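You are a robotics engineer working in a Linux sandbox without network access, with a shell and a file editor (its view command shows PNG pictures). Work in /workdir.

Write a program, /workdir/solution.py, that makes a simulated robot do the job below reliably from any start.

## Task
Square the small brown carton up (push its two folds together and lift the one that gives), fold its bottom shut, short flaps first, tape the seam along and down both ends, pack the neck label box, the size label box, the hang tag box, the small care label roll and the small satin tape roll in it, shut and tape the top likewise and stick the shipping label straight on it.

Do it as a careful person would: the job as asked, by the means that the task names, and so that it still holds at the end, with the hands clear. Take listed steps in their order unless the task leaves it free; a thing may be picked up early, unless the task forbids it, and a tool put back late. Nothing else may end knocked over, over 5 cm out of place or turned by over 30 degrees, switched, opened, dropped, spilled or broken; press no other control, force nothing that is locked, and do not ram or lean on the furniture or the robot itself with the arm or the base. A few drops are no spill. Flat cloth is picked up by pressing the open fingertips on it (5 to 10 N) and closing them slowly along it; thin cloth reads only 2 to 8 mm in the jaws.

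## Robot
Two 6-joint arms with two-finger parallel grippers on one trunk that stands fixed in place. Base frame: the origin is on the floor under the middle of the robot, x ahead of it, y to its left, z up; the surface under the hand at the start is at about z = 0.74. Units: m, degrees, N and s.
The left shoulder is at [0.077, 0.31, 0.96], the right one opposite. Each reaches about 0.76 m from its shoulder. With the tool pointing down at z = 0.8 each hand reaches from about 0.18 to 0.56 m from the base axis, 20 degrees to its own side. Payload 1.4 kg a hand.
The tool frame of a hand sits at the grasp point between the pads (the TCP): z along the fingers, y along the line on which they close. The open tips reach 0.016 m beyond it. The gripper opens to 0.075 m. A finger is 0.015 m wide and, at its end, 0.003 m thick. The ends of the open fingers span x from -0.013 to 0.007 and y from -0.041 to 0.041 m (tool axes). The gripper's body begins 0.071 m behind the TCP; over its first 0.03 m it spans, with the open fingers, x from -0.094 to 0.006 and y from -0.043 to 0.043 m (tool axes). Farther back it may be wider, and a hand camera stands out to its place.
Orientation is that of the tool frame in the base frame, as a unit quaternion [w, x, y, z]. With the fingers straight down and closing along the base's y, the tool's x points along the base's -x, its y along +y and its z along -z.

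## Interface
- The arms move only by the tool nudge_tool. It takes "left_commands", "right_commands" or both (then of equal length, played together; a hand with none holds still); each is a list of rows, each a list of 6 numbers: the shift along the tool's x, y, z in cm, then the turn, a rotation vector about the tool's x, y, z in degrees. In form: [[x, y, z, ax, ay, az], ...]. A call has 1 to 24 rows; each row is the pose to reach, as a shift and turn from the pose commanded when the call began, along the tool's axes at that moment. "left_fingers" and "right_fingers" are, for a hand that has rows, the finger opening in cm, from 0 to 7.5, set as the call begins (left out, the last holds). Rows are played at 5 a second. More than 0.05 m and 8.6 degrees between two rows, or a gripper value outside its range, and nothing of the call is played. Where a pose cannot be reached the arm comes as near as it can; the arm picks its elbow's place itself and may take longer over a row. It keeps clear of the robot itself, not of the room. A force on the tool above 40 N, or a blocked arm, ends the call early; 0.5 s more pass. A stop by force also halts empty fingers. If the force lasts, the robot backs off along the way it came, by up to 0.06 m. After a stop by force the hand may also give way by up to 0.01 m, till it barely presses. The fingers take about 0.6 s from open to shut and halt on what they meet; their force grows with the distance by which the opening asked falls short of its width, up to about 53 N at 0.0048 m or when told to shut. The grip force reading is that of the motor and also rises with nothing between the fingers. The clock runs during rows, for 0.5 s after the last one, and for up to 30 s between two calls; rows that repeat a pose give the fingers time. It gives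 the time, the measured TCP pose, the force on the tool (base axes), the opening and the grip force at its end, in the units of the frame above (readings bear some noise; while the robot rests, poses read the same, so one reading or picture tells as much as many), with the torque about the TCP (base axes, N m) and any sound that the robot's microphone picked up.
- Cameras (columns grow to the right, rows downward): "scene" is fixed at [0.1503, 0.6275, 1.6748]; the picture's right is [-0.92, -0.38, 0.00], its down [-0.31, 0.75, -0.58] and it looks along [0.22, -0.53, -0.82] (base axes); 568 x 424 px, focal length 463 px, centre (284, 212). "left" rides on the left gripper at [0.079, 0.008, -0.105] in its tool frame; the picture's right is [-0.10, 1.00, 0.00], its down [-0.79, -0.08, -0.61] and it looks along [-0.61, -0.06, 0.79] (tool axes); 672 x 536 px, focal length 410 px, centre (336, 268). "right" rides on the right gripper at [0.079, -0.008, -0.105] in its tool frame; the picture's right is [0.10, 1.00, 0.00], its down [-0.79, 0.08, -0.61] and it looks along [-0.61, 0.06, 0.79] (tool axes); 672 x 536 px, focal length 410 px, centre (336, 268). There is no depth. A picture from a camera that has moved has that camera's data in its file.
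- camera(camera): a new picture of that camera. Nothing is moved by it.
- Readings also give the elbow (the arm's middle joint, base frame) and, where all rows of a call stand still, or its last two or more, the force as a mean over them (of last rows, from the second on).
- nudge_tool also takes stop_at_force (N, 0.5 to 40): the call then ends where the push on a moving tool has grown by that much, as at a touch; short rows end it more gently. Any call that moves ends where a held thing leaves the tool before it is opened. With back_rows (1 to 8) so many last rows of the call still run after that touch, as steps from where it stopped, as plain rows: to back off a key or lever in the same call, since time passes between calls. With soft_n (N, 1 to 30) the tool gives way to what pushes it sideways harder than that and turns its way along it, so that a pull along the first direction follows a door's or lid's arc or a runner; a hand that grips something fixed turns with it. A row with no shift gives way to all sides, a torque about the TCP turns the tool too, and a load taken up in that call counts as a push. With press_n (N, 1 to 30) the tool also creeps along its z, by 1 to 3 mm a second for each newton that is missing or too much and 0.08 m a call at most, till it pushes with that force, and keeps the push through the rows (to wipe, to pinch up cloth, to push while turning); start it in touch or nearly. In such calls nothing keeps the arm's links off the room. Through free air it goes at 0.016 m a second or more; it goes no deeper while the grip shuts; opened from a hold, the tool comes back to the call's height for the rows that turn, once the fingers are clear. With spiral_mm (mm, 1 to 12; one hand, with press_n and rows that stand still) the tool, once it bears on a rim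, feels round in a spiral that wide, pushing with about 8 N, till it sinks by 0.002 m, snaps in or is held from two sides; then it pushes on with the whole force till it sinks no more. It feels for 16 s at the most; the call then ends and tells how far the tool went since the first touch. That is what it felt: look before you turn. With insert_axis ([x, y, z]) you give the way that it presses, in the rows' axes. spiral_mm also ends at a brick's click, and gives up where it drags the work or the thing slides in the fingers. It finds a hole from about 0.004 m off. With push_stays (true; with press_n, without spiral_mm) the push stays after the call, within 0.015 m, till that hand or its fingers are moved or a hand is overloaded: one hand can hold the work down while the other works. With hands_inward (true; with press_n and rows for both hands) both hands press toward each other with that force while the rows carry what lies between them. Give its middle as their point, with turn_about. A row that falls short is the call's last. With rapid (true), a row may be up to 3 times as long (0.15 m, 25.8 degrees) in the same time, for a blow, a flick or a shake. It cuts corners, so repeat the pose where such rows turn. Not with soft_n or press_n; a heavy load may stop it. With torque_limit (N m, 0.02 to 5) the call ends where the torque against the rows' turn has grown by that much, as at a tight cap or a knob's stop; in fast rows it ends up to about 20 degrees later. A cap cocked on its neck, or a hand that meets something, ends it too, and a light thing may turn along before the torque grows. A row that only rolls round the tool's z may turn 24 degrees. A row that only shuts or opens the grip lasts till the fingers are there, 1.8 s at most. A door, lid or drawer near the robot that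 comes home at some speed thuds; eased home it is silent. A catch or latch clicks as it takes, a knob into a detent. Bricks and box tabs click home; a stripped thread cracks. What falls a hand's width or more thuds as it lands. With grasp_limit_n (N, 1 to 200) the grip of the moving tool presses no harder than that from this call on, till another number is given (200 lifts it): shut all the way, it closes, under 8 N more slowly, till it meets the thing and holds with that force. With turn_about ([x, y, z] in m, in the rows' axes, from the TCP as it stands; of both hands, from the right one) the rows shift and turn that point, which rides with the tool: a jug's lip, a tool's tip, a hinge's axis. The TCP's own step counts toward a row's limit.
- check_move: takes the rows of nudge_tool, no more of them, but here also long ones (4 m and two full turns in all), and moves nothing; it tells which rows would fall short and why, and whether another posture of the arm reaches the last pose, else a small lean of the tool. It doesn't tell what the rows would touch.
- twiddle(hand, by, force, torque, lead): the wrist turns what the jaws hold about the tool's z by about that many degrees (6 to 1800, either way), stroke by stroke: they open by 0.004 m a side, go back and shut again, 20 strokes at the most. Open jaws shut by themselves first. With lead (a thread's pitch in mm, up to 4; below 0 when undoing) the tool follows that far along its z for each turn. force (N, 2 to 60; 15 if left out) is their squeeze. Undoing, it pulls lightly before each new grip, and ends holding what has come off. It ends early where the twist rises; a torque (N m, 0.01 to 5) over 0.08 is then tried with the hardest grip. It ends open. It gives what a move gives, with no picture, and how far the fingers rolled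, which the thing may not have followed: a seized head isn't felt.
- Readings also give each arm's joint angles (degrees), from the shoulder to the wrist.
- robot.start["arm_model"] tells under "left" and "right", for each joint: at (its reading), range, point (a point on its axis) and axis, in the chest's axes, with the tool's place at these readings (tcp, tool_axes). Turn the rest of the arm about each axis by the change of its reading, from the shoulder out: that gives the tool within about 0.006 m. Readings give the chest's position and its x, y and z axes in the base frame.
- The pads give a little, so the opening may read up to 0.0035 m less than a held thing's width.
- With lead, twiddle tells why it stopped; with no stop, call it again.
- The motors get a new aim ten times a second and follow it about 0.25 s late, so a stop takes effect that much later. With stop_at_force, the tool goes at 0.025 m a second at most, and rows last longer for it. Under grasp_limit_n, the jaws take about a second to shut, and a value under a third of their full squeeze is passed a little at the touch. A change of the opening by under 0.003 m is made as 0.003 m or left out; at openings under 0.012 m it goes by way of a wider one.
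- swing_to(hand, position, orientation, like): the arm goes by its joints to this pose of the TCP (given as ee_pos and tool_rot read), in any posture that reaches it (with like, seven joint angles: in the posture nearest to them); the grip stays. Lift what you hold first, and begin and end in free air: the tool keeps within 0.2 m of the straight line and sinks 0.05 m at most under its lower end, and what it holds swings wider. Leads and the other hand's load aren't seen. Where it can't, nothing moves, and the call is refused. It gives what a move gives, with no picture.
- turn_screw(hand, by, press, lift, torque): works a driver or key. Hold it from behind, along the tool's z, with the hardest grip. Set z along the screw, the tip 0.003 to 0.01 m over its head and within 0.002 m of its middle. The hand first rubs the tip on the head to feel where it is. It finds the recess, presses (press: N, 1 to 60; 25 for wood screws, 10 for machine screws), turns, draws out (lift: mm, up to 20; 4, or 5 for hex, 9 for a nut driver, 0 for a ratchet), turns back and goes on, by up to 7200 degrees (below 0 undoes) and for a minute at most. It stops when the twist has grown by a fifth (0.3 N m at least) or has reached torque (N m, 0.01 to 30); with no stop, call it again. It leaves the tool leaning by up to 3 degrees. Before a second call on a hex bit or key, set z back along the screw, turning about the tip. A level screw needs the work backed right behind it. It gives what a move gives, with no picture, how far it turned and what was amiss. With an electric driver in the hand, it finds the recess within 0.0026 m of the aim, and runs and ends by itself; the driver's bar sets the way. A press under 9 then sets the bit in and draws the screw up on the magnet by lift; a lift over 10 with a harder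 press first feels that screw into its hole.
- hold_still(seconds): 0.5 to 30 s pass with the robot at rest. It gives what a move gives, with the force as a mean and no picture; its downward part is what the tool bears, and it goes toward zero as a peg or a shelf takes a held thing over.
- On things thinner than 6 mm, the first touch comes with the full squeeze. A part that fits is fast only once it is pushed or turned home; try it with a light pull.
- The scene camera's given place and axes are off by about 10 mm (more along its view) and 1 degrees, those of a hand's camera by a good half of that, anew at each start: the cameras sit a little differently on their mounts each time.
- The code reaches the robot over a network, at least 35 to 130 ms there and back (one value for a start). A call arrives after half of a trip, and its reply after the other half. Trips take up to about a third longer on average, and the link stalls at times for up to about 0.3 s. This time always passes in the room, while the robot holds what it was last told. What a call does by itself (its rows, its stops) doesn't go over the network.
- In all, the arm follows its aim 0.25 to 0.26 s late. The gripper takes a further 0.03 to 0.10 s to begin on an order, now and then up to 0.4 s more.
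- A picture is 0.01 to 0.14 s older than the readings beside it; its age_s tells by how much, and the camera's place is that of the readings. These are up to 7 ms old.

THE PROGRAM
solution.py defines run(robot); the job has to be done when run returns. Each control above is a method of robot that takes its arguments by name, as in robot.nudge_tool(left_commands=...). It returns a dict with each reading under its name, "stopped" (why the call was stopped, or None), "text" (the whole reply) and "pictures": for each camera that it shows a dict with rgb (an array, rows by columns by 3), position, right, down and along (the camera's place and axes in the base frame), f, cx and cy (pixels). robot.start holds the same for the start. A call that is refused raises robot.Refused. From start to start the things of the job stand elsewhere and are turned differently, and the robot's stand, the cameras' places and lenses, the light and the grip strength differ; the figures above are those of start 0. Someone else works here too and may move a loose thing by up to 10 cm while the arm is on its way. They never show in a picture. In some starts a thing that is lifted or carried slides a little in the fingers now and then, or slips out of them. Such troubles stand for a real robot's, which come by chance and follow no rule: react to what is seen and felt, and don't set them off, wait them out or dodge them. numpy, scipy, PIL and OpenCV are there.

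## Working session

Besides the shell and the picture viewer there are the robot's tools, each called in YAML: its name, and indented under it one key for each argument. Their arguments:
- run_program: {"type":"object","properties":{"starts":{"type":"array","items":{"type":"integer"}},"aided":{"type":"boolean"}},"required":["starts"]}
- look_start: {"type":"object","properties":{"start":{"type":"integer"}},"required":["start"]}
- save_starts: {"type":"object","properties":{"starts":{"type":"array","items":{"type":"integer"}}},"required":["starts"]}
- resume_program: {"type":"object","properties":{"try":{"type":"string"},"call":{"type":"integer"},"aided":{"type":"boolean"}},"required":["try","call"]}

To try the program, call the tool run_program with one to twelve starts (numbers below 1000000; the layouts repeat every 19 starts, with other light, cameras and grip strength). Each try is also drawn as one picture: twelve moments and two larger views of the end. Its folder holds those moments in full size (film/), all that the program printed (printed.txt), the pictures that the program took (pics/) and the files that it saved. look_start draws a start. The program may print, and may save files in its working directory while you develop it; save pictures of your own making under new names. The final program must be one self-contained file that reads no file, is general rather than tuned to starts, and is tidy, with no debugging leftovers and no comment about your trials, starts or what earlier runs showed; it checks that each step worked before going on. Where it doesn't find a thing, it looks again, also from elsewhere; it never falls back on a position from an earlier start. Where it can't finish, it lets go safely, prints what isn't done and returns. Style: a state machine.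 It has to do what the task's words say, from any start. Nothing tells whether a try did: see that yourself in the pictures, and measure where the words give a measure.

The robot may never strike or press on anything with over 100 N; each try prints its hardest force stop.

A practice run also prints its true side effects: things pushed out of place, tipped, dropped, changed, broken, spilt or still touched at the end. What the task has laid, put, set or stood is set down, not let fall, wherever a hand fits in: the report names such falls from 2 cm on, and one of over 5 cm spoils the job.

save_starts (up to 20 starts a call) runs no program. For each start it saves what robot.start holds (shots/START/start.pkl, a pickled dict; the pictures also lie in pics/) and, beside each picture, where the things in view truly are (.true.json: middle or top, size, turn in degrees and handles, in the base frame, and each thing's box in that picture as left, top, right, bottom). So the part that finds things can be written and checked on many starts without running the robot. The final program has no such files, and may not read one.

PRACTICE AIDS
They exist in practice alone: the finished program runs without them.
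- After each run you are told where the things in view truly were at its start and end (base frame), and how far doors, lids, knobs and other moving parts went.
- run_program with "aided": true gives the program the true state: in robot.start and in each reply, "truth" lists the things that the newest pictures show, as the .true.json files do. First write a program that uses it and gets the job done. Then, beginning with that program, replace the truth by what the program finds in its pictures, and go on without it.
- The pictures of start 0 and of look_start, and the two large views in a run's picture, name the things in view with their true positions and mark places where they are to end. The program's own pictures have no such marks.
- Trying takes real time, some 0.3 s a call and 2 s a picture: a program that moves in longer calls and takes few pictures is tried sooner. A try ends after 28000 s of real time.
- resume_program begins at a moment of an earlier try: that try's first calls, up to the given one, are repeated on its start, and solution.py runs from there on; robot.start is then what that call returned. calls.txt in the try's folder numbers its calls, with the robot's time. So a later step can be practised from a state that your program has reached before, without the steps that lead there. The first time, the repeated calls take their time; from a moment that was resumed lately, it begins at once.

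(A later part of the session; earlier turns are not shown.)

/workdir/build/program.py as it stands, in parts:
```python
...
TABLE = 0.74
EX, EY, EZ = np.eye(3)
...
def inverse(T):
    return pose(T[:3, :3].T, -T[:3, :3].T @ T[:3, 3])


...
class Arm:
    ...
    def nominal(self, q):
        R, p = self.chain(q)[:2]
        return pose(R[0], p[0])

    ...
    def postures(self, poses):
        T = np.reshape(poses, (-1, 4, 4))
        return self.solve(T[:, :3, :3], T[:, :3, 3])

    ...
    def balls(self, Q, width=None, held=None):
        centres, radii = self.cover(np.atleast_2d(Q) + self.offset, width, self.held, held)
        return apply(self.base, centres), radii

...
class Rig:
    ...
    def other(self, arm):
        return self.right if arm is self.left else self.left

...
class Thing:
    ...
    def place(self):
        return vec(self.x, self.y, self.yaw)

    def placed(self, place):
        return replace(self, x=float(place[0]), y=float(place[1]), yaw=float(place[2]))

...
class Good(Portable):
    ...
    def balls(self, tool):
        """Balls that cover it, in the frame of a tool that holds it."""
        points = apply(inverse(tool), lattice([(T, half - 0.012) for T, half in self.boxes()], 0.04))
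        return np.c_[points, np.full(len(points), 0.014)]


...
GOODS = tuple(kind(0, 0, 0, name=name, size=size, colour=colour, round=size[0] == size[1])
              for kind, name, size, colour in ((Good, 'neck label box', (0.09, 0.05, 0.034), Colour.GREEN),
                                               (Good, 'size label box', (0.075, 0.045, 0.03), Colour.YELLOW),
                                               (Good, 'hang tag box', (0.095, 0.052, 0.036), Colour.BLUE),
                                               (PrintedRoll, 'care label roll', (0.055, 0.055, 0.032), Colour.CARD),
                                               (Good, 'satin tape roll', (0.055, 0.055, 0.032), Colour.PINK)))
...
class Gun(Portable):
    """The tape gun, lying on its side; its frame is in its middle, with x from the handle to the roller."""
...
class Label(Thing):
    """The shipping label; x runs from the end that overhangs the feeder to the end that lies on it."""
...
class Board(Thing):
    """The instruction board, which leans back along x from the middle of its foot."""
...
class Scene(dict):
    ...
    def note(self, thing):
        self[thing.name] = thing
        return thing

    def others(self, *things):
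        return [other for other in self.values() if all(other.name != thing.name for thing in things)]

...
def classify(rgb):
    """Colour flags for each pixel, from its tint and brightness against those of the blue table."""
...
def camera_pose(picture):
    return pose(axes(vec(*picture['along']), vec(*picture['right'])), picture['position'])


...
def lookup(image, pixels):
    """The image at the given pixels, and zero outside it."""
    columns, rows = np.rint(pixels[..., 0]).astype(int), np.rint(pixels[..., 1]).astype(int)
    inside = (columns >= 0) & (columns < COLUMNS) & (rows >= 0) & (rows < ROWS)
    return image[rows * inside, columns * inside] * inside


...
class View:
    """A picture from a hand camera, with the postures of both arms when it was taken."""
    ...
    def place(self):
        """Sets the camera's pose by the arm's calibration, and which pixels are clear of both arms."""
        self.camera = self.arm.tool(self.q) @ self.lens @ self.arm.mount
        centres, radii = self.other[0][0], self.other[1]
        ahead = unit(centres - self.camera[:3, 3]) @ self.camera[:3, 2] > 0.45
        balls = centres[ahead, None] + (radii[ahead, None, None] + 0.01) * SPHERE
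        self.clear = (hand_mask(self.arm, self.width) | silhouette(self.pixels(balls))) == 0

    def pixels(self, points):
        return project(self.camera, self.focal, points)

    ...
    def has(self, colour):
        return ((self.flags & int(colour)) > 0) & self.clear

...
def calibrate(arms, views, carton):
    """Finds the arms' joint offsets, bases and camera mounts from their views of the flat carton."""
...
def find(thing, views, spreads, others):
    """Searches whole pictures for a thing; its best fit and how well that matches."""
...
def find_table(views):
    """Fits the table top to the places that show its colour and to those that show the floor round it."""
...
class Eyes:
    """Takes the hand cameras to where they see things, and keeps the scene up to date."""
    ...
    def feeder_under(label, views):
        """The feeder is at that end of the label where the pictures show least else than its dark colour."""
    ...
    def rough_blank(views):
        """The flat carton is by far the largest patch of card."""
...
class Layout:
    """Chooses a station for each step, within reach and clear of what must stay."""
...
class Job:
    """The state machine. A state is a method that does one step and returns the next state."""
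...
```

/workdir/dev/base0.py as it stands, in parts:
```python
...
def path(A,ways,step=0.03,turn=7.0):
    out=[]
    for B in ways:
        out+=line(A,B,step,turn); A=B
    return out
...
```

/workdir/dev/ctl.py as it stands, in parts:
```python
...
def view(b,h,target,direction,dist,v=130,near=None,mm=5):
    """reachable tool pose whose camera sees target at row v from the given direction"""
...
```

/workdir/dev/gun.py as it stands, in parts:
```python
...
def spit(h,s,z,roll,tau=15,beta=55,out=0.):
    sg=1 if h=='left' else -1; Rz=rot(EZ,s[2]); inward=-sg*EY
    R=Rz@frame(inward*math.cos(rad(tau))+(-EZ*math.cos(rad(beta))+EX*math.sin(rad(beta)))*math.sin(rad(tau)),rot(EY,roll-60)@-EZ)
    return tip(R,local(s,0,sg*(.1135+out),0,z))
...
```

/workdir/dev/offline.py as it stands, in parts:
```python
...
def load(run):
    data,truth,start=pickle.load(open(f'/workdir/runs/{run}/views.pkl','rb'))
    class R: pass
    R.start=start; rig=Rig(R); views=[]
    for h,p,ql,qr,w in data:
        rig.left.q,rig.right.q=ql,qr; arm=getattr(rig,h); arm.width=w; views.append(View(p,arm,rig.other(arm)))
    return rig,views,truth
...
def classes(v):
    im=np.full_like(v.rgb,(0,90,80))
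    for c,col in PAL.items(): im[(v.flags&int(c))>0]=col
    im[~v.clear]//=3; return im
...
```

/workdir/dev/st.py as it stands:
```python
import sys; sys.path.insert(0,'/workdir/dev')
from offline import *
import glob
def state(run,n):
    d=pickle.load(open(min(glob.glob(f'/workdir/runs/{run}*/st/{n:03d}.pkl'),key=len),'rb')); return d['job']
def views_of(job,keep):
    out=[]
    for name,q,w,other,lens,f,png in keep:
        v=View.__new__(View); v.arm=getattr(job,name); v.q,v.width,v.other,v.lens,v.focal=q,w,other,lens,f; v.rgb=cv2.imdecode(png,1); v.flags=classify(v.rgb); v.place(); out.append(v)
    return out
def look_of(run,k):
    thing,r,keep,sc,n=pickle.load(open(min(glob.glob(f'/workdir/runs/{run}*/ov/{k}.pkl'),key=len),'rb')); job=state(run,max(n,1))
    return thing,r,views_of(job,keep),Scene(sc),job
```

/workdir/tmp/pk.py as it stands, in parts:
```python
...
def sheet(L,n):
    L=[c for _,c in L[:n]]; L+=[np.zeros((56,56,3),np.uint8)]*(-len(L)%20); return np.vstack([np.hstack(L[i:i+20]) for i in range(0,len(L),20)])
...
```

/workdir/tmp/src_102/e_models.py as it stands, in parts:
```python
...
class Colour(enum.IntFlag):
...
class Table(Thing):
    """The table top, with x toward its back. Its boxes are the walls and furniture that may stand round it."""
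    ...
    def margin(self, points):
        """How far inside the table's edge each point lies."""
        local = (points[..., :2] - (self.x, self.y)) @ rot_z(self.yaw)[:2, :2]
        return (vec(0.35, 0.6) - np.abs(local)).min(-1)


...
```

```bash
cd /workdir
sed -n 1,84p src/j_layout.py; sed -n 125,250p src/j_layout.py; sed -n 300,330p src/j_layout.py
```

```text
# --------------------------------------------------------------------------------- where each step takes place

SHIFTS = sorted(itertools.product(np.arange(-0.08, 0.061, 0.02), np.arange(-0.08, 0.161, 0.02), (0, -8, 8, 16)))
GOODS_TOP = TABLE + 0.048


def gap(points, boxes):
    return box_gaps(points[None], 0.0, boxes).min()


def low(points):
    return KDTree(np.vstack([points[points[:, 2] < GOODS_TOP, :2], (9, 9)]))


class Layout:
    """Chooses a station for each step, within reach and clear of what must stay."""

    def __init__(self, rig, scene):
        self.arms = self.left, self.right = rig.arms
        self.scene, self.table = scene, rig.table
        gun = scene['tape gun']
        self.fixed = scene.boxes(scene['carton'], gun, *GOODS)
        self.parked = self.parking(gun)
        self.before, after = self.fixed + gun.boxes(), self.fixed + self.parked.boxes()
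        self.stood = self.station(Carton(0.39, 0.02, -3, 'inverted', HANGING), self.shaping, self.before)
        self.blank = self.station(Carton(0.42, 0.01, -3), self.erecting, self.before)
        self.bottom = self.station(Carton(0.41, -0.02, 43, 'inverted', 90), self.closing, after, self.pinnable)
        self.spit = self.station(Carton(0.39, 0.01, 0, 'inverted', 90), self.turning, after)
        self.top = self.station(Carton(0.41, -0.02, 43, 'upright', 90), self.closing, after, self.pinnable)
        cartons = passing(sheared(self.stood), self.bottom) + passing(self.bottom, self.spit)
        points = [lattice(carton.boxes()) for carton in cartons]
        for cartons, reaches in (self.erecting(self.blank), self.shaping(self.stood), self.closing(self.bottom),
                                 self.turning(self.spit)):
            points += [lattice(carton.boxes()) for carton in cartons] + [reach.points() for reach in reaches]
        self.needed = np.vstack(points)

    def merit(self, cartons, reaches, boxes):
        points = lattice([box for carton in cartons for box in carton.boxes()], 0.04)
        value = min(1.0, gap(points, TRUNK + boxes) / 0.02,
                    1 + self.table.margin(np.array([carton.over(0, 0, 0) for carton in cartons])).min() / 0.04 - 3)
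        return min([value] + [reach.ease(boxes) for reach in reaches])

    def station(self, nominal, script, boxes, proviso=lambda carton: 1.0):
        def merit(carton):
            value = self.merit(*script(carton), boxes)
            return min(value, proviso(carton)) if value > 0 else value - 1

        def cost(carton):
            return 4 * math.dist(carton.place[:2], nominal.place[:2]) + abs(carton.yaw - nominal.yaw) / 60

        return easiest([nominal.placed(nominal.place + shift) for shift in SHIFTS], merit, cost)[0]

    def workable(self, carton):
        """Whether the carton can be shut and taped where it stands."""
        return self.merit(*self.closing(carton), self.fixed + self.parked.boxes()) > 0 and self.pinnable(carton) > 0.4

    def pinnable(self, carton):
        return self.anchor(carton)[1] / 0.75

    def erecting(self, blank):
        walls = (2, 30, 70, OVERBEND)
        reaches = [Reach(self.left, [fence_pose(blank, wall) for wall in walls]),
                   Reach(self.right, [arc_pose(blank, wall) for wall in walls], GAUGE, gap=0.025),
                   Reach(self.right, sum(self.righting(replace(blank, wall=SPRUNG)), []), 0.06)]
        hanging = passing(self.stood.placed(blank.place), self.stood, 0.04, 12)
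        return [replace(blank, wall=wall) for wall in walls] + hanging, reaches

    def righting(self, tube):
        ways = {slant: righting_poses(tube, self.stood, slant) for slant in range(20, 46, 5)}
        return ways[easiest(ways, lambda slant: Reach(self.right, sum(ways[slant], []), 0.06).ease([]),
                            lambda slant: abs(slant - 30) / 60)[0]]

    def shaping(self, stood):
        standing = [stood, replace(stood, yaw=stood.yaw - 5, wall=90.0), sheared(stood)]
        return standing, [Reach(arm, [pinch_pose(arm, each, 0.01) for each in standing], 0.04) for arm in self.arms]

    def closing(self, carton):
        reaches = [Reach(arm, [pinch_pose(arm, carton, 0.01)], 0.04) for arm in self.arms]
        for arm, folds in ((self.right, (RIGHT_FOLD, LEFT_FOLD)), (self.left, (FAR_FOLD, NEAR_FOLD))):
            reaches += [Reach(arm, [fold.pose(carton, angle) for angle in (0, 20, 45, 95)])
                        for fold in folds]
        way = [*TAPE_START[:2], TAPE_RISE[3], *TAPE_FALL[[0, 2]], TAPE_CUT[-1]]
        reaches += [Reach(self.right, [BRIDGE.pose(carton, 100), pin_pose(carton)]),
                    Reach(self.right, [taping_pose(carton, *row[:3]) for row in way], HANDLE, GUN_BALLS)]

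        def cost(option):
            place, hold = option
            return (0.3 * (place is not carton) + abs(place.yaw - carton.yaw) / 300 + abs(hold.slant + 20) / 300
                    + math.dist(place.place[:2], carton.place[:2]) + (hold.peel + hold.lay - 46) / 200)

        holds = [LabelHold(*values) for values in itertools.product(range(-60, 46, 15), (1, -1), (18, 30), (28, 38))]
        places = itertools.product((0.41, 0.37), (-0.02, 0.04), (25, 10, -5, -20))
        return easiest(itertools.product([carton, *map(carton.placed, places)], holds), merit, cost)[0]

    def parking(self, gun):
        """Where the gun waits, turned so that the wrist can take it the way round that taping needs."""
        shape = apply(inverse(gun.frame), lattice(gun.boxes()))

        def merit(place):
            grips = [place.frame @ grip for grip in (TURNING_GRIP, TAPING_GRIP)]
            value = min(Reach(self.right, grips + [raised(T, 0.05) for T in grips], 0.05).ease(self.fixed),
                        self.table.margin(place.centre) / 0.06,
                        1.5 + self.table.margin(apply(place.frame, shape)).min() / 0.06)
            way = [T @ inverse(TURNING_GRIP) for T in line(gun.frame @ TURNING_GRIP, grips[0], 0.03, 15)]
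            return min(value, gap(np.vstack([apply(T, shape) for T in way]), self.fixed) / 0.025)

        def cost(place):
            inward = apply(place.frame, shape)[:, 1].max() + 0.35
            return math.dist(place.place[:2], gun.place[:2]) + 4 * max(0, inward) + abs(place.yaw - gun.yaw) / 500

        spots = itertools.product(np.arange(-0.1, 0.53, 0.025), np.arange(-0.7, -0.39, 0.025))
        places = [Gun(x, y, gun.yaw + wrap(self.right.bearing(vec(x, y)) + turn - gun.yaw))
                  for x, y in spots for turn in (76, 90, -76)]
        return easiest(places, merit, cost)[0]

    def shunting(self, gun, goal):
        """A grip on the gun and the place to take it to: the goal, or else the nearest to it that will do."""
        boxes, shape = self.scene.boxes(gun), apply(inverse(gun.frame), lattice(gun.boxes()))

        def remoteness(place):
            return math.dist(place.at(-0.04, 0, 0), goal.at(-0.04, 0, 0)) + abs(wrap(place.yaw - goal.yaw)) / 500

        def reached(poses, boxes):
            return Reach(self.right, poses, 0.06, gap=0.008).ease(boxes) > 0.3

        def clear(frames):
            gaps = [gap(apply(T, shape), boxes) for T in frames]
            margins = [self.table.margin(apply(T, Gun.ROLL)) for T in frames]
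            return min(gaps) > min(0.008, gaps[0] - 0.003) and min(margins) > min(0.04, margins[0] - 0.003)

        def moved(turn, way, far):
            middle = gun.centre + rot_z(way) @ EX * far
            return gun.placed((*(middle - rot_z(gun.yaw + turn) @ Gun.ROLL)[:2], gun.yaw + turn))

        moves = itertools.product((0, 25, -25, 55, -55), range(0, 360, 30), (0.04, 0.1))
        places = [moved(*move) for move in (*moves, *((turn, 0, 0) for turn in (25, -25, 55, -55, 90, -90)))]
        places = [place for place in places if remoteness(place) < remoteness(gun) - 0.015]
        grips = [grip for grip in GUN_GRIPS if reached(gun.frame @ grip, boxes + gun.boxes()[1:])][:20]
        for place, grip in itertools.product([goal, *sorted(places, key=remoteness)], grips):
            way = line(gun.frame @ grip, place.frame @ grip, 0.03, 15)
            if reached(way + [raised(way[-1], 0.05)], boxes) and clear([gun.frame, *(way @ inverse(grip))]):
                return grip, place
        raise Setback('the tape gun is out of reach')

    def tipping(self, thing):
        """An arm and its way to tip over a thing that stands on edge, and how that will then lie."""
        def merit(option):
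            arm, side, *hand = option
            ease, flat = Reach(arm, tipping_poses(thing, side, *hand), OPEN, gap=0.008).ease(boxes), thing.toppled(side)
            room = min(gap(lattice(flat.boxes()), boxes) / 0.02, self.table.margin(flat.place) / 0.06)
            return ease - 0.4 * np.clip(1 - room, 0, 2) if ease > 0 else -9

        boxes, sides = self.scene.boxes(thing), (1, -1) if isinstance(thing, Good) else (1,)
        options = itertools.product(self.arms, sides, (0, 180), (10, 25, -5, 40, -20, 55))
        (arm, side, *hand), value = easiest(options, merit, lambda option: abs(option[3] - 10) / 300)
        if value < -8:
            raise Setback(f'the {thing.name} has fallen out of reach')
        return arm, tipping_poses(thing, side, *hand), thing.toppled(side)

    def route(self, blank):
        """The places through which the flat carton is dragged to its station."""
        end = self.blank
        vias = (blank, replace(blank, yaw=end.yaw), replace(end, yaw=blank.yaw), replace(blank, y=end.y))
        routes = [passing(blank, via, turn=3) + passing(via, end, turn=3) for via in vias]
        return min(routes, key=lambda route: len(route) / 2000 + sum(
            max(0, 0.015 - gap(lattice(carton.boxes(), 0.04), self.before)) for carton in route))

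    def keep_out(self, blank):
        """The points near the table that the carton and the hands pass before the packing."""
        points = np.vstack([self.needed, *(lattice(carton.boxes()) for carton in (blank, *self.route(blank)))])
        return low(points)

    def dragging(self, arm, route):
        options = [(k / 50 + abs(turn) / 200, drag_poses(arm, route, spot, turn))
                   for k, spot in enumerate(DRAG_SPOTS[arm.name]) for turn in (0, -45, 45)]
        return easiest(options, lambda option: Reach(arm, option[1]).ease(self.before),
                       lambda option: option[0])[0][1]

    def anchor(self, carton):
        """The way of pinning the carton that leaves most room for the gun and its arm, and its merit."""
        motion = rolling(self.right, carton, [*TAPE_FALL, *TAPE_CUT[1:]], 0.02)
        gun = Body(self.right, motion.rows, HANDLE, GUN_BALLS, motion.push)

        def merit(T):
            ease = Reach(self.left, [T]).ease(FIXTURES + self.fixed)
            if ease < 0:
                return ease - 1
            hand = Body(self.left, self.left.postures(T)[0], 0.0, pushes=[np.r_[ANCHOR_PUSH, ZERO]])
            return min(ease, hand.gap_to(gun).min() / 0.02)

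        return easiest(anchor_poses(carton), merit)


def grasps(arm, good, boxes, pitches=(10, 25, -5, 40, 52, -20), offsets=(0.0,), skews=(0.0,)):
    """The ways in which an arm can take a good as it stands, the plainest first."""
    bearing = arm.bearing(good.place)
    along = bearing + wrap(good.yaw - bearing, 180)
    yaws = [bearing + turn for turn in (0, -30, 30, -60, 60, -90, 90)] if good.round else [along, along + 180]
    for skew, offset, yaw, pitch in itertools.product(skews, offsets, yaws, pitches):
        grasp = Grasp(arm, replace(good, yaw=yaw), pitch, offset, skew)
        if grasp.reach().ease(boxes) > 0.6:
            yield grasp


class Stowage:
    """Keeps the goods that wait to be packed out of the way, and where the left hand can fetch them."""
    DIRECT, HANDY, AWKWARD, STRANDED = range(4)

    def __init__(self, layout, waiting, carton, keep_out=None):
        self.arms, self.scene, self.table = layout.arms, layout.scene, layout.table
            hindering = any(lane.query(lattice(place.boxes())[:, :2])[0].min() < 0.015 for lane in lanes)
            return (0, 1, 2, 8)[self.fetching(place, later)[0]] + 1.5 * hindering

        def carrying(place):
            for grasp, turn in itertools.product(takings, (0, -40, 40) if good.round else (0, 180)):
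                bearing = grasp.arm.bearing(place.place)
                there = replace(place, yaw=bearing + turn + (0 if good.round else wrap(place.yaw - bearing, 180)))
                if grasp.reach(there).ease(now) > 0.8:
                    return grasp, there
            return None

        def merit(place):
            value = badness(place)
            return 1.0 - value if value < present and carrying(place) else -99.0

        def cost(place):
            return math.dist(place.place[:2], good.place[:2]) + 2 * max(0, 0.08 - self.table.margin(place.place))

        earlier = itertools.takewhile(lambda other: other.name != good.name, self.waiting)
        fetchings = [self.fetching(other, self.later(other))[1] for other in earlier if not self.in_the_way(other)]
        lanes = [low(grasp.reach().points()) for grasp in fetchings if grasp]
        now, later, takings = self.scene.boxes(good), self.later(good), self.takings(good)
        present, places = badness(good), list(self.places(good))
        place, value = easiest(places, merit, cost) if takings and places else (None, -99)
        return carrying(place) if value > -90 else None
```

View /workdir/runs/102_start139/film.png

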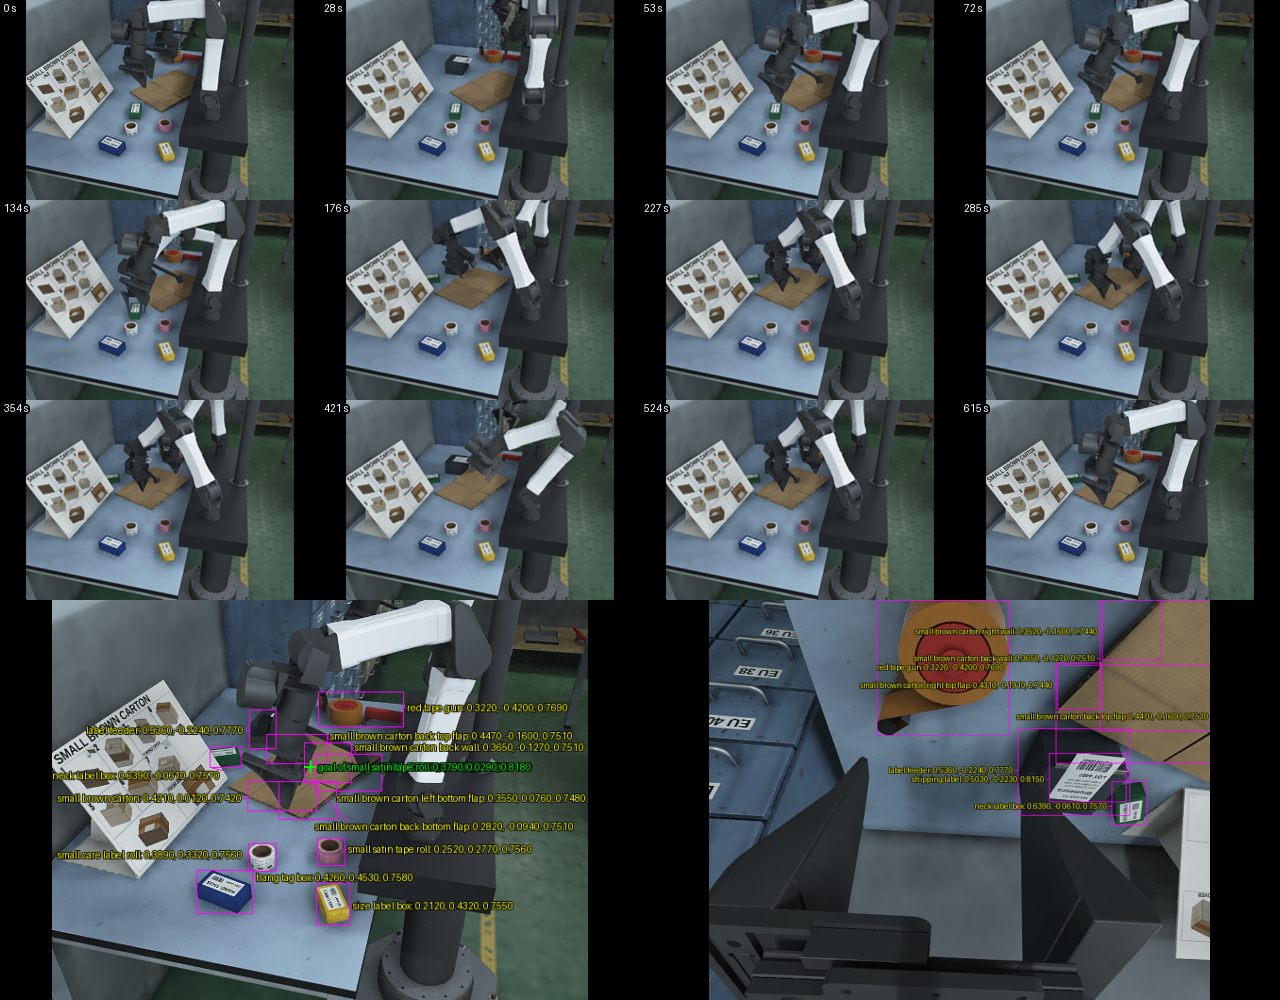

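save_starts:
  starts: [138,139,141]

```text
shots/138: start.pkl, pics/000_scene.true.json, pics/000_right.true.json, pics/000_left.true.json
shots/139: start.pkl, pics/000_scene.true.json, pics/000_right.true.json, pics/000_left.true.json
shots/141: start.pkl, pics/000_scene.true.json, pics/000_right.true.json, pics/000_left.true.json
```

```bash
cd /workdir; cat src/c_planning.py; sed -n 230,287p src/e_models.py; sed -n 200,250p src/g_fitting.py
```

```text
# ---------------------------------------------------------------------------------------- moving in free air

FIXTURES = [block((-0.2, -0.9, 0.64), (1.1, 0.9, TABLE)), *TRUNK]
JOINT_REACH = rad(vec(0.45, 0.45, 0.35, 0.25, 0.22, 0.1))


class Body:
    """An arm in some postures: where it truly is, and where the robot's controller reckons it to be.

    The controller knows nothing of the calibration, and goes by the commands, which lead by the pushes.
    """

    def __init__(self, arm, Q, width=None, held=None, pushes=None):
        Q = np.atleast_2d(Q)
        self.arm, self.width, self.true = arm, width, arm.balls(Q, width, held)
        self.commands = Q if pushes is None else np.array([arm.lead(q, 0, push) for q, push in zip(Q, pushes)])
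        self.reckoned = arm.cover(self.commands, width)

    def gap_to(self, other):
        return np.minimum(ball_gaps(*self.true, *other.true), ball_gaps(*self.reckoned, *other.reckoned))

    def gaps(self, boxes, other):
        return np.c_[box_gaps(*self.true, boxes), self.arm.own_gap(self.commands, self.width), self.gap_to(other)]


def at_rest(arm):
    return Body(arm, arm.aim, pushes=[arm.push])


@dataclass
class Reach:
    """Some poses that an arm must take in a step, and the gap that it should then keep to things."""
    arm: Arm
    poses: list
    width: float = 0.0
    held: object = None
    gap: float = 0.015

    def clearance(self, boxes):
        Q = self.arm.postures(self.poses)[0]
        return min(box_gaps(*self.arm.balls(Q, self.width, self.held), TRUNK + boxes).min() / self.gap,
                   self.arm.own_gap(Q, self.width).min() / 0.012)

    def ease(self, boxes):
        """1 if the arm has room to spare in its joints and to the boxes, below 0 if it cannot take the poses."""
        room = self.arm.room(self.poses) / 6
        return room if room < 0 else min(1.0, room, self.clearance(boxes))

    def points(self):
        centres, radii = self.arm.balls(self.arm.postures(self.poses)[0], self.width, self.held)
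        return (centres[:, :, None] + radii[:, None, None] * SPHERE).reshape(-1, 3)


def easiest(options, merit, cost=lambda option: 0.0):
    """The option whose merit, which is 1 at most, exceeds its cost by most; and that merit."""
    best, record = None, -np.inf
    for option in sorted(options, key=cost):
        if 1 - cost(option) <= record:
            break
        value = merit(option) - cost(option)
        if value > record:
            best, record = option, value
    return best, record + cost(best)


def finely(way, step=0.012):
    out = [way[0]]
    for a, b in zip(way, way[1:]):
        out += steps(a, b, np.abs(b - a).max() * step / (np.linalg.norm((b - a) * JOINT_REACH) + 1e-9) + 1e-9)
    return np.array(out)


class Planner:
    """Finds a way in joint space that keeps off the boxes and the other arm, by two random trees.

    If a table is given, what the hand holds is kept over it.
    """

    def __init__(self, arm, end, width, boxes, other, margin, table):
        self.arm, self.start, self.end, self.width, self.boxes, self.other = arm, arm.aim, end, width, boxes, other
        self.table = table if arm.held is not None else None
        self.margins = margin * np.r_[1, [0.6] * len(TRUNK), [1] * len(boxes[len(FIXTURES):]), 0.6, 1, 1]
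        self.end_gaps, self.end_centres = self.gaps(np.array([self.start, end]))
        self.random = np.random.default_rng(1)

    def gaps(self, Q):
        body = Body(self.arm, Q, self.width)
        inside = np.ones(len(Q))
        if self.table:
            held = body.true[0][:, len(hand_balls(0.0)):][:, :len(self.arm.held)]
            inside = self.table.margin(held.mean(1)) / 2
        return np.c_[body.gaps(self.boxes, self.other), inside], body.true[0]

    def free(self, a, b):
        """The full margin is asked for only as the way gets clear of its two ends."""
        gaps, centres = self.gaps(finely([a, b]))
        away = np.linalg.norm(centres[:, None] - self.end_centres, axis=3).max(2)
        allowed = (self.end_gaps - 0.003 + 8 * self.margins * away[:, :, None]).min(1)
        return np.all(gaps >= np.minimum(self.margins, allowed))

    def grow(self, tree, q, limit):
        nodes, parents = tree
        i = int(np.argmin(np.linalg.norm((np.array(nodes) - q) * JOINT_REACH, axis=1)))
        for _ in range(limit):
            length = np.linalg.norm((q - nodes[i]) * JOINT_REACH)
            new = q if length < 0.06 else nodes[i] + (q - nodes[i]) * 0.06 / length
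            if not self.free(nodes[i], new):
                return False
            nodes.append(new)
            parents.append(i)
            i = len(nodes) - 1
            if new is q:
                break
        return True

    def way(self):
        if self.free(self.start, self.end):
            return [self.start, self.end]
        spread = vec(35, 45, 45, 50, 45, 60)
        low = np.maximum(JOINT_LOW + vec(3, 3, 26, 3, 3, 3), np.minimum(self.start, self.end) - spread)
        high = np.minimum(JOINT_HIGH - 3, np.maximum(self.start, self.end) + spread)
        trees = [([self.start], [-1]), ([self.end], [-1])]
        for k in range(1200):
            one, other = trees[k % 2], trees[1 - k % 2]
            if self.grow(one, self.random.uniform(low, high), 2) and self.grow(other, one[0][-1], 99):
                return self.shortened(self.branch(trees[0])[::-1] + self.branch(trees[1])[1:])
        return None

    @staticmethod
    def branch(tree):
        i, out = len(tree[0]) - 1, []
        while i >= 0:
            out.append(tree[0][i])
            i = tree[1][i]
        return out

    def shortened(self, way):
        for _ in range(40):
            i, j = sorted(self.random.uniform(0, len(way) - 1, 2))
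            if int(i) < int(j):
                a, b = (way[int(t)] + (way[int(t) + 1] - way[int(t)]) * (t % 1) for t in (i, j))
                if self.free(a, b):
                    way = way[:int(i) + 1] + [a, b] + way[int(j) + 1:]
        return way


def paced(arm, way):
    """Joint rows along a way, as far apart as a row allows and slower at the end."""
    Q = finely(way, 0.004)
    R, p = arm.chain(Q)[:2]
    turns = deg(np.arccos(np.clip((np.einsum('nij,nij->n', R[1:], R[:-1]) - 1) / 2, -1, 1)))
    strides = np.max([np.linalg.norm(np.diff(p, axis=0), axis=1) / 0.042, turns / 7.6,
                      np.abs(np.diff(Q, axis=0)).max(1) / 9], 0)
    t = np.r_[0, np.cumsum(strides + 1e-9)]
    count = math.ceil(t[-1] + 0.6)
    times = np.minimum(np.arange(1, count + 1) / (count - 0.6), 1) * t[-1]
    return list(np.column_stack([np.interp(times, t, Q[:, j]) for j in range(6)]))


def padded(rows, count):
    return list(rows) + [rows[-1]] * (count - len(rows))

@dataclass(frozen=True)
class Gun(Portable):
    """The tape gun, lying on its side; its frame is in its middle, with x from the handle to the roller."""
    name, other_colours, period, thickness = 'tape gun', Colour.TAPE | Colour.CARD, 360, 0.053
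    rests = pose(np.eye(3), (0, 0, 0.029)), pose(ON_EDGE @ rot_z(158), (0, 0, 0.048))
    ROLL = vec(0.038, 0.008, 0)

    @property
    def centre(self):
        return self.at(*self.ROLL)

    @property
    def colour(self):
        """Lying, it is known by its red handle and hub; on edge the tape hides the hub and counts too."""
        red = Colour.RED | Colour.PINK
        return red | self.other_colours if self.edge else red

    def marks(self):
        if self.edge:
            strip = [(x, y, z) for x, y in ((0.06, -0.04), (0.14, -0.062), (0.153, -0.05), (0.142, -0.038))
                     for z in (-0.024, 0.024)]
            parts = (corners(block((-0.151, -0.03, -0.018), (-0.012, -0.008, 0.012))),
                     cylinder(*self.ROLL[:2], 0.0545, -0.024, 0.024), np.array(strip))
        else:
            parts = (corners(block((-0.151, -0.03, -0.012), (-0.023, -0.008, 0.012))),
                     cylinder(*self.ROLL[:2], 0.037, 0.025, 0.025))
        return [apply(self.frame, part) for part in parts]

    def boxes(self):
        return [block(low, high, self.frame) for low, high in (
            ((-0.154, -0.03, -0.029), (-0.01, -0.008, 0.018)), ((-0.017, -0.047, -0.029), (0.093, 0.063, 0.029)),
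            ((0.06, -0.063, -0.029), (0.154, 0.0, 0.027)))]


@dataclass(frozen=True)
class Feeder(Thing):
    """What the shipping label lies on; it has the label's place."""
    name, colour = 'label feeder', Colour.DARK

    def boxes(self):
        return [block((-0.027, -0.06, 0), (0.093, 0.06, 0.075), self.frame)]


@dataclass(frozen=True)
class Label(Thing):
    """The shipping label; x runs from the end that overhangs the feeder to the end that lies on it."""
    z: float = TABLE + 0.075
    name, colour, supports = 'shipping label', Colour.WHITE, (Feeder, Carton)

    @property
    def frame(self):
        return pose(rot_z(self.yaw), (self.x, self.y, self.z))

    def boxes(self):
        return [block((-0.0513, -0.033, 0), (0.0513, 0.033, 0), self.frame)]


@dataclass(frozen=True)
    tint, found = cv2.GaussianBlur(tint, (0, 0), 1.0), []
    for side in (1, -1):
        corner = (TIP_CORNER + EY * views[0].width / 2) * (1, side, 1)
        column, row = project(arm.lens, arm.focal, corner[None])[0].astype(int)
        window = tint[row - 45:row + 70, column - 60:column + 60]
        grey = (window < (np.percentile(window, 3) + np.median(window)) / 2).astype(np.uint8)
        _, labels, stats, _ = cv2.connectedComponentsWithStats(cv2.morphologyEx(grey, cv2.MORPH_OPEN, disc(1)))
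        if len(stats) > 1:
            rows, columns = np.nonzero(labels == 1 + np.argmax(stats[1:, 4]))
            if rows.min() > 3:
                found.append((corner, vec(column - 60 + columns[rows < rows.min() + 3].mean(),
                                          row - 45 + rows.min() - 0.5)))
    return found


def calibrate(arms, views, carton):
    """Finds the arms' joint offsets, bases and camera mounts from their views of the flat carton."""
    spreads = {'x': 0.05, 'y': 0.05, 'yaw': 10}
    tips = {arm: fingertip_pixels(arm, [view for view in views if view.arm is arm]) for arm in arms}

    def adopt(x):
        for arm, values in zip(arms, x[3:].reshape(2, -1) * ARM_SPREADS):
            middle = pose(np.eye(3), (0.35, 0, 0.8))
            arm.offset, arm.mount = values[:6], nudge(values[12:])
            arm.base = middle @ nudge(values[6:12]) @ inverse(middle)
        return varied(carton, spreads, x)

    def errors(x):
        frame, out = adopt(x).frame, [x]
        for view, seen, weights in sightings:
            error = inverse(frame @ seen) @ view.arm.tool(view.q) @ view.lens @ view.arm.mount
            skew = deg(error[[2, 0, 1], [1, 2, 0]] - error[[1, 2, 0], [2, 0, 1]]) / 2
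            out.append(weights @ np.r_[error[:3, 3], skew])
        for arm in arms:
            out += [(project(arm.lens @ arm.mount, arm.focal, corner[None])[0] - pixel) / 2
                    for corner, pixel in tips[arm]]
        return np.concatenate(out)

    x = np.zeros(3 + 2 * len(ARM_SPREADS))
    for roughly in (True, False):
        now = adopt(x)
        sightings = [found for view in views if (found := sighting(view, now, roughly))]
        if min(sum(view.arm is arm for view, _, _ in sightings) for arm in arms) < 4:
            raise Setback('the flat carton was not seen well enough to calibrate the arms')
        x = least_squares(errors, x, loss='soft_l1', f_scale=3, max_nfev=12).x
        scatter = np.sqrt(np.mean(errors(x) ** 2))
        for view in views:
            view.arm.calibrated = True
            view.place()
    if scatter > 5:
        raise Setback('the views of the flat carton do not agree')
```

```bash
cd /workdir; cat src/d_rig.py; cat dev/dry3.py
```

```text
# --------------------------------------------------------------------------------------------- the robot

class Rig:
    """Both arms and their cameras behind one interface."""

    def __init__(self, robot):
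        self.robot = robot
        self.arms = self.left, self.right = Arm('left'), Arm('right')
        self.sounds, self.table = [], None
        self.read(robot.start)
        for arm in self.arms:
            picture = robot.start['pictures'][arm.name]
            arm.command, arm.aim = arm.nominal(arm.q), arm.q
            arm.lens, arm.focal = inverse(arm.command) @ camera_pose(picture), picture['f']

    def other(self, arm):
        return self.right if arm is self.left else self.left

    def read(self, reply):
        for arm in self.arms:
            arm.q = np.delete(np.array(reply[arm.name + '_joint angles'], float), 2)
            arm.width = reply[arm.name + '_grip_width']
        for text in reply.get('text', '').split('\n'):
            if text.startswith('heard:'):
                self.sounds += text[6:].replace(',', ' ').split()

    def call(self, control, **arguments):
        try:
            reply = getattr(self.robot, control)(**arguments)
        except self.robot.Refused as refusal:
            raise Setback(f'the robot refused a move ({refusal})') from None
        if control != 'camera':
            self.read(reply)
        return reply

    def synchronise(self, arm, rise=0.0):
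        """Rows count from the commanded pose, which cannot be read; an absolute move makes it known."""
        arm.push = np.zeros(6)
        target = raised(arm.nominal(arm.q), rise)
        x, y, z, w = Rotation.from_matrix(target[:3, :3]).as_quat()
        try:
            self.call('swing_to', hand=arm.name, position=target[:3, 3].tolist(),
                      orientation=[float(v) for v in (w, x, y, z)])
        except Setback:
            target = arm.nominal(arm.q)
        arm.command, arm.aim, arm.heading = target, arm.q, np.zeros(6)

    def wait(self, seconds):
        self.call('hold_still', seconds=seconds)

    def play(self, *motions, **options):
        """Plays the motions together; the shorter ones hold their last row."""
        count = max(len(motion.rows) for motion in motions)
        tracks = [self.track(motion, count) for motion in motions]
        rows = []
        for k in range(count):
            pairs = [(track[k], track[k + 1]) for track in tracks]
            size = max(np.max(np.divide(apart(a[0], b[0]), (0.049, 8.5))) for a, b in pairs)
            rows += [[(blend(a[0], b[0], t), *b[1:]) for a, b in pairs] for t in steps(0, 1, 1 / max(size, 1))]
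        grips = {m.arm.name + '_fingers': 100.0 * m.grip for m in motions if m.grip is not None}
        for first in range(0, len(rows), 24):
            part, commands = rows[first:first + 24], {}
            for i, motion in enumerate(motions):
                moves = [inverse(motion.arm.command) @ row[i][0] for row in part]
                commands[motion.arm.name + '_commands'] = [
                    np.r_[100 * T[:3, 3], rotvec(T[:3, :3])].tolist() for T in moves]
            reply = self.call('nudge_tool', **commands, **(grips if first == 0 else {}), **options)
            for motion, state in zip(motions, part[-1]):
                motion.arm.command, motion.arm.aim, motion.arm.heading, motion.arm.push = state
            if reply['stopped'] or 'out of reach' in reply['text']:
                for arm in self.arms:
                    self.synchronise(arm)
                    arm.wariness += 0.003 * (f'{arm.name} hand out of reach' in reply['text']
                                             and "robot's body" in reply['text'])
                raise Setback(f"a move was stopped ({reply['stopped'] or 'out of reach'})")

    @staticmethod
    def track(motion, count):
        """Command, aim, heading and push of an arm before the motion and after each of its rows."""
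        arm = motion.arm
        if isinstance(motion.push, list):
            pushes = [np.r_[push, ZERO][:6] for push in padded(motion.push, count)]
        else:
            last = arm.push if motion.push is None else np.r_[motion.push, ZERO][:6]
            pushes = np.linspace(arm.push, last, count + 1)[1:]
        track = [(arm.command, arm.aim, arm.heading, arm.push)]
        for q, push in zip(padded(motion.rows, count), pushes):
            heading = np.clip(track[-1][2] + (q - track[-1][1]) / 0.08, -1, 1)
            track.append((arm.nominal(arm.lead(q, heading, push)), q, heading, push))
        return track

    def travel(self, goals, boxes, grip=None, rest=0):
        """Takes one or both arms through free air to tool poses or postures."""
        goals = {arm: goal if np.ndim(goal) == 1 else arm.joints(goal)[0] for arm, goal in goals.items()}
        widths = {arm: max(arm.width, grip or 0) if arm in goals else arm.width for arm in self.arms}
        cares = ((0.025, self.table), (0.015, self.table), (0.006, None))
        for care, order in itertools.product(cares, itertools.permutations(goals)):
            rows = self.ways(order, goals, widths, FIXTURES + boxes, care)
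            if rows:
                self.play(*(Motion(arm, padded(Q, len(Q) + rest), [ZERO], grip) for arm, Q in rows.items()))
                return
        raise Setback('no free way was found')

    def ways(self, order, goals, widths, boxes, care):
        """Plans the arms one after the other, then starts the second as early as is safe."""
        bodies, rows = {arm: at_rest(arm) for arm in self.arms}, {}
        for arm in order:
            other = self.other(arm)
            bodies[arm] = Body(arm, goals[arm], widths[arm])
            if other in goals and not rows and bodies[arm].gap_to(bodies[other]) < 0.02:
                return None
            way = Planner(arm, goals[arm], widths[arm], boxes, bodies[other], *care).way()
            if way is None:
                return None
            rows[arm] = paced(arm, way)
        if len(order) == 1:
            return rows
        first, second = order
        for delay in range(0, len(rows[first]) + 3, 2):
            late = [second.aim] * delay + rows[second]
            count = max(len(rows[first]), len(late))
            both = {first: padded(rows[first], count), second: padded(late, count)}
            gaps = Body(first, both[first], widths[first]).gap_to(Body(second, both[second], widths[second]))
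            if gaps.min() >= min(0.04, gaps[0] - 0.003, gaps[-1] - 0.003):
                break
        return both

    def photograph(self, arm):
        """A picture is older than its readings, so it counts only once the arm has come to rest."""
        for _ in range(4):
            picture = self.call('camera', camera=arm.name)['pictures'][arm.name]
            view = View(picture, arm, self.other(arm))
            if np.all(np.less(apart(view.lens, arm.lens), (0.002, 0.35))):
                break
            self.wait(0.5)
        return view
"""python dev/dry3.py K.. : whole Job on an ideal fake robot, scenes from tmp/sceneK.pkl; looks return what is expected."""
import sys,os,time,traceback; sys.path.insert(0,'/workdir/dev'); sys.path.insert(0,'/workdir/build')
import program as P
from dry2 import *
np.set_printoptions(suppress=True,precision=3,linewidth=200)
class Fake3(Fake):
    block=None; pics=0
    def nudge_tool(s,**k):
        for h in s.T:
            if k.get(h+'_fingers')==0 and s.block: k[h+'_fingers']=s.block*100
        return super().nudge_tool(**k)
    def reply(s):
        r=super().reply()
        if s.rig:
            for a in s.rig.arms: pass
        return r
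def dry(k,verbose=True):
    R=Fake3(k%19); job=P.Job(R); R.rig=job.rig; sc,tb=pickle.load(open(f'/workdir/tmp/scene{k}.pkl','rb'))
    def survey():
        job.scene.update(sc); job.scene.note(P.Table(*pickle.load(open('/workdir/tmp/tables.pkl','rb'))[k]))
    job.eyes.survey=survey
    def photo(arm): R.pics+=1; return type('V',(),dict(camera=arm.tool(arm.aim)@arm.lens,arm=arm))()
    job.rig.photograph=photo
    job.eyes.match=lambda states,views,spreads: job.scene.note(states[0])
    job.eyes.glance=lambda good,arm: (photo(arm),job.scene.note(good))[1]
    def share(points,aside,normal,tint,arm):
        job.eyes.shoot({arm: points}, job.scene.boxes(), (0.2, 0.36), (20, 85), side=3 * unit(normal + EZ)); return 1.0
    job.eyes.taped=share
    play=job.rig.play
    def ideal(*m,**o):
        play(*m,**o); job.rig.sounds.append('rip')
        for a in job.arms: a.q=a.aim
    job.rig.play=ideal
    take=job.grip
    def take2(arm,thing,T,width,*a,**kw):
        R.block=width
        try: take(arm,thing,T,width,*a,**kw)
        finally: R.block=None
    job.grip=take2
    P.gun_shift=lambda a,b:0; P.fit=lambda thing,*a:(thing,1.0)
    req=P.require
    def require(c,t):
        if not c and not any(w in t for w in ('missed','slid off','no label')): req(c,t)
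    P.require=require
    out=[]; n=0
    def pr(*a):
        print(*a); e=sys.exc_info()[2]
        if e: print('   ',[(f.name,f.line[:70]) for f in traceback.extract_tb(e)[1:3]])
    P.print=pr
    while job.state:
        name=job.state.__name__; t0,c0=R.t,time.process_time(); b=sum(job.setbacks.values())
        job.step(); out.append(f'{name} {R.t-t0:.0f}s/{time.process_time()-c0:.1f}')
        if name=='survey':
            L=job.layout; print(k,'blank',L.blank.place,'bottom',L.bottom.place,'spit',L.spit.place,'top',L.top.place,'gun',sc['tape gun'].place,'->',L.parked.place)
        if sum(job.setbacks.values())>b: n+=1
        if n>=2: break
    P.require=req
    if verbose: print(k,', '.join(out))
    print(k,'time',round(R.t),'calls',R.calls,'pics',R.pics,'done',len(job.done)); return job
if __name__=='__main__':
    for k in sys.argv[1:]:
        if k.isdigit():
            try: dry(int(k),'-q' not in sys.argv)
            except Exception: traceback.print_exc(limit=-3)
```

```bash
cd /workdir; cat > dev/replay.py <<'EOF'
"""Rebuilds the survey of an unaided try from its pictures: job=rebuilt('102_start139')."""
import sys,os,json; sys.path.insert(0,'/workdir/dev')
from st import *
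import program as P
def view_of(rig,f):
    j=json.load(open(f[:-3]+'json')); C=camera_pose(j); arm=getattr(rig,f.split('_')[-1][:-4])
    T=C@inverse(arm.lens); q0=np.reshape(arm.postures(T[None])[0],(-1,6))[0]
    r=least_squares(lambda q:(arm.nominal(q)-T)[:3].ravel(),q0)
    v=View.__new__(View); v.arm,v.q,v.width,v.lens,v.focal=arm,r.x,.0749,arm.lens,j['f']; o=rig.other(arm).balls(rig.other(arm).q); v.other=(o[0]-EZ*9,o[1]); v.name=os.path.basename(f)[:-4]
    v.rgb=cv2.imread(f)[...,::-1].copy(); v.flags=classify(v.rgb); v.place(); return v
def files_of(run): return [f for f in sorted(glob.glob(f'/workdir/runs/{run}/pics/*.png')) if not os.path.basename(f).startswith('000')]
def rebuilt(run,extra=0):
    k=run.split('start')[1]
    class R: start=pickle.load(open(f'/workdir/shots/{k}/start.pkl','rb'))
    job=Job(R); job.rig.robot=None; views=[]
    for f in files_of(run):
        v=view_of(job.rig,f)
        if views and views[-1].arm is v.arm and np.abs(v.q-views[-1].q).max()<1.5: views.pop()
        if len(views)==22+extra: break
        views.append(v)
    sc=job.scene; sc.note(calibrate(job.arms,views[:22],Eyes.rough_blank(views[:6])))
    for v in views: v.place()
    job.rig.table=sc.note(find_table(views))
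    for thing in (Board(0,0,0),Gun(.45,-.5,0),Label(.6,-.3,0),*sorted(GOODS,key=lambda g:isinstance(g,PrintedRoll))):
        t,q=find(thing,views,{},sc.others(thing)); sc.note(t); print(t.name,np.round(t.place,3),'q%.2f'%q)
    label=sc['shipping label']; sc.note(label.placed(sc.note(Eyes.feeder_under(label,views)).place))
    print('carton',sc['carton'].place,'feeder',sc['label feeder'].place,'table',sc['table'].place)
    job.layout=L=Layout(job.rig,sc); print('blank',L.blank.place,'stood',L.stood.place,'bottom',L.bottom.place,'spit',L.spit.place,'top',L.top.place,'parked',L.parked.place)
    return job,views
if __name__=='__main__':
    np.set_printoptions(precision=3,suppress=True)
    for run in sys.argv[1:]:
        job,views=rebuilt(run); pickle.dump(job,open(f'/workdir/tmp/job_{run}.pkl','wb'))
EOF
python dev/replay.py 102_start139 102_start141 102_start138
```

```text
board [ 0.624  0.236 -4.416] q0.65
tape gun [ 0.329 -0.422 -7.82 ] q0.91
shipping label [ 0.512 -0.228 -2.161] q0.95
neck label box [  0.421   0.203 -78.495] q0.94
size label box [0.22  0.428 9.531] q0.26
hang tag box [  0.441   0.454 -13.605] q0.86
satin tape roll [0.264 0.278 0.   ] q0.84
care label roll [0.401 0.332 0.   ] q0.90
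carton [  0.35    0.007 -32.964] feeder [ 0.512 -0.228 -2.161] table [  0.74  -0.36 -12.  ]
blank [ 0.46  0.01 -3.  ] stood [ 0.45 -0.04 -3.  ] bottom [ 0.45 -0.06 43.  ] spit [0.45 0.01 0.  ] top [ 0.47 -0.08 43.  ] parked [ 0.4   -0.5   45.534]
board [ 0.819 -0.027  1.812] q0.76
tape gun [   0.554   -0.057 -125.423] q0.23
shipping label [ 0.793 -0.367 -1.855] q0.84
neck label box [  0.455   0.208 -87.91 ] q0.86
size label box [  0.706   0.233 -68.835] q0.84
hang tag box [ 0.734 -0.073 53.064] q0.92
satin tape roll [0.647 0.057 0.   ] q0.85
care label roll [0.534 0.103 0.   ] q0.93
carton [ 0.477 -0.066 -4.649] feeder [ 0.793 -0.367 -1.855] table [ 0.68 -0.13  0.  ]
blank [ 0.4  -0.03 -3.  ] stood [ 0.39  0.04 -3.  ] bottom [ 0.43 -0.02 43.  ] spit [0.45 0.01 0.  ] top [ 0.45 -0.02 43.  ] parked [   0.5     -0.525 -103.084]
board [ 0.768 -0.105 -3.708] q0.95
tape gun [  0.482  -0.611 -11.063] q0.88
shipping label [  0.625  -0.416 -27.991] q0.91
neck label box [ 0.516  0.093 72.852] q0.92
size label box [ 0.605  0.029 79.409] q0.82
hang tag box [0.542 0.238 1.343] q0.89
satin tape roll [0.37 0.18 0.  ] q0.89
care label roll [0.406 0.087 0.   ] q0.89
carton [ 0.448 -0.139 14.681] feeder [  0.625  -0.416 -27.991] table [ 0.63 -0.2  -1.5 ]
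blank [ 0.42  0.01 -3.  ] stood [ 0.41  0.02 -3.  ] bottom [ 0.43  0.   43.  ] spit [0.41 0.01 0.  ] top [ 0.43 -0.02 43.  ] parked [ 0.475 -0.6   40.137]
```

```bash
cd /workdir; python - <<'EOF'
import pickle,numpy as np
T=pickle.load(open('tmp/tables.pkl','rb'))
for k in range(19): print(k,np.round(T[k],2))
EOF
sed -n 305,323p src/e_models.py
cat > tmp/tb.py <<'EOF'
import sys; sys.path.insert(0,'/workdir/dev')
from replay import *
job,views=rebuilt(sys.argv[1])
cells = np.stack(np.meshgrid(np.arange(-40, 120), np.arange(-100, 100), 0, indexing='ij'), -1)[:, :, 0] / 100
top, floor = (sum(lookup(view.has(colour), view.pixels(cells + TABLE * EZ)).astype(int) for view in views) for colour in (Colour.TABLE, Colour.FLOOR))
top, floor = np.float32(top > 3 * floor), np.float32(floor > top)
im=np.dstack([floor*0,floor*160,top*255]).astype(np.uint8)
m=job.scene['table'].margin(cells); im[np.abs(m)<.006]=(255,0,0)
T=pickle.load(open('/workdir/tmp/tables.pkl','rb'))[int(sys.argv[1].split('start')[1])%19]; im[np.abs(Table(*T).margin(cells))<.006]=(255,255,0)
im=cv2.resize(im[::-1,::-1],(672,420),interpolation=cv2.INTER_NEAREST)
sheet([im]+[x for v in views[:4] for x in (v.rgb,classes(v))],3,.7)
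EOF
python tmp/tb.py 102_start139 | tail -2
```

```text
0 [ 0.62 -0.18  0.  ]
1 [  0.32  -0.36 -45.  ]
2 [ 0.62 -0.03  0.  ]
3 [ 0.57 -0.08  0.  ]
4 [ 0.5   0.01 -1.5 ]
5 [ 0.63 -0.2  -1.5 ]
6 [ 0.5   0.01 -1.5 ]
7 [ 0.57 -0.08  1.5 ]
8 [ 0.68 -0.13  0.  ]
9 [0.56 0.02 0.  ]
10 [ 0.53 -0.08  0.  ]
11 [ 0.52 -0.18  0.  ]
12 [ 0.52 -0.03  0.  ]
13 [ 0.63 -0.03  0.  ]
14 [ 0.63 -0.03  0.  ]
15 [0.57 0.03 0.  ]
16 [ 0.63 -0.08  0.  ]
17 [ 0.53 -0.13  0.  ]
18 [ 0.48 -0.03  0.  ]
@dataclass(frozen=True)
class Table(Thing):
    """The table top, with x toward its back. Its boxes are the walls and furniture that may stand round it."""
    name, colour = 'table', Colour.TABLE

    def boxes(self):
        return [block(low, high, self.frame) for low, high in (
            ((0.38, -0.9, -0.1), (0.7, 0.9, 1)), ((-0.06, -0.9, -0.1), (0.38, -0.61, 1)),
            ((-0.06, 0.61, -0.1), (0.38, 0.9, 1)))]

    def solids(self):
        return []

    def margin(self, points):
        """How far inside the table's edge each point lies."""
        local = (points[..., :2] - (self.x, self.y)) @ rot_z(self.yaw)[:2, :2]
        return (vec(0.35, 0.6) - np.abs(local)).min(-1)


carton [  0.35   0.01 -32.96] feeder [ 0.51 -0.23 -2.16] table [  0.74  -0.36 -12.  ]
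blank [ 0.46  0.01 -3.  ] stood [ 0.45 -0.04 -3.  ] bottom [ 0.45 -0.06 43.  ] spit [0.45 0.01 0.  ] top [ 0.47 -0.08 43.  ] parked [ 0.4  -0.5  45.53]
```

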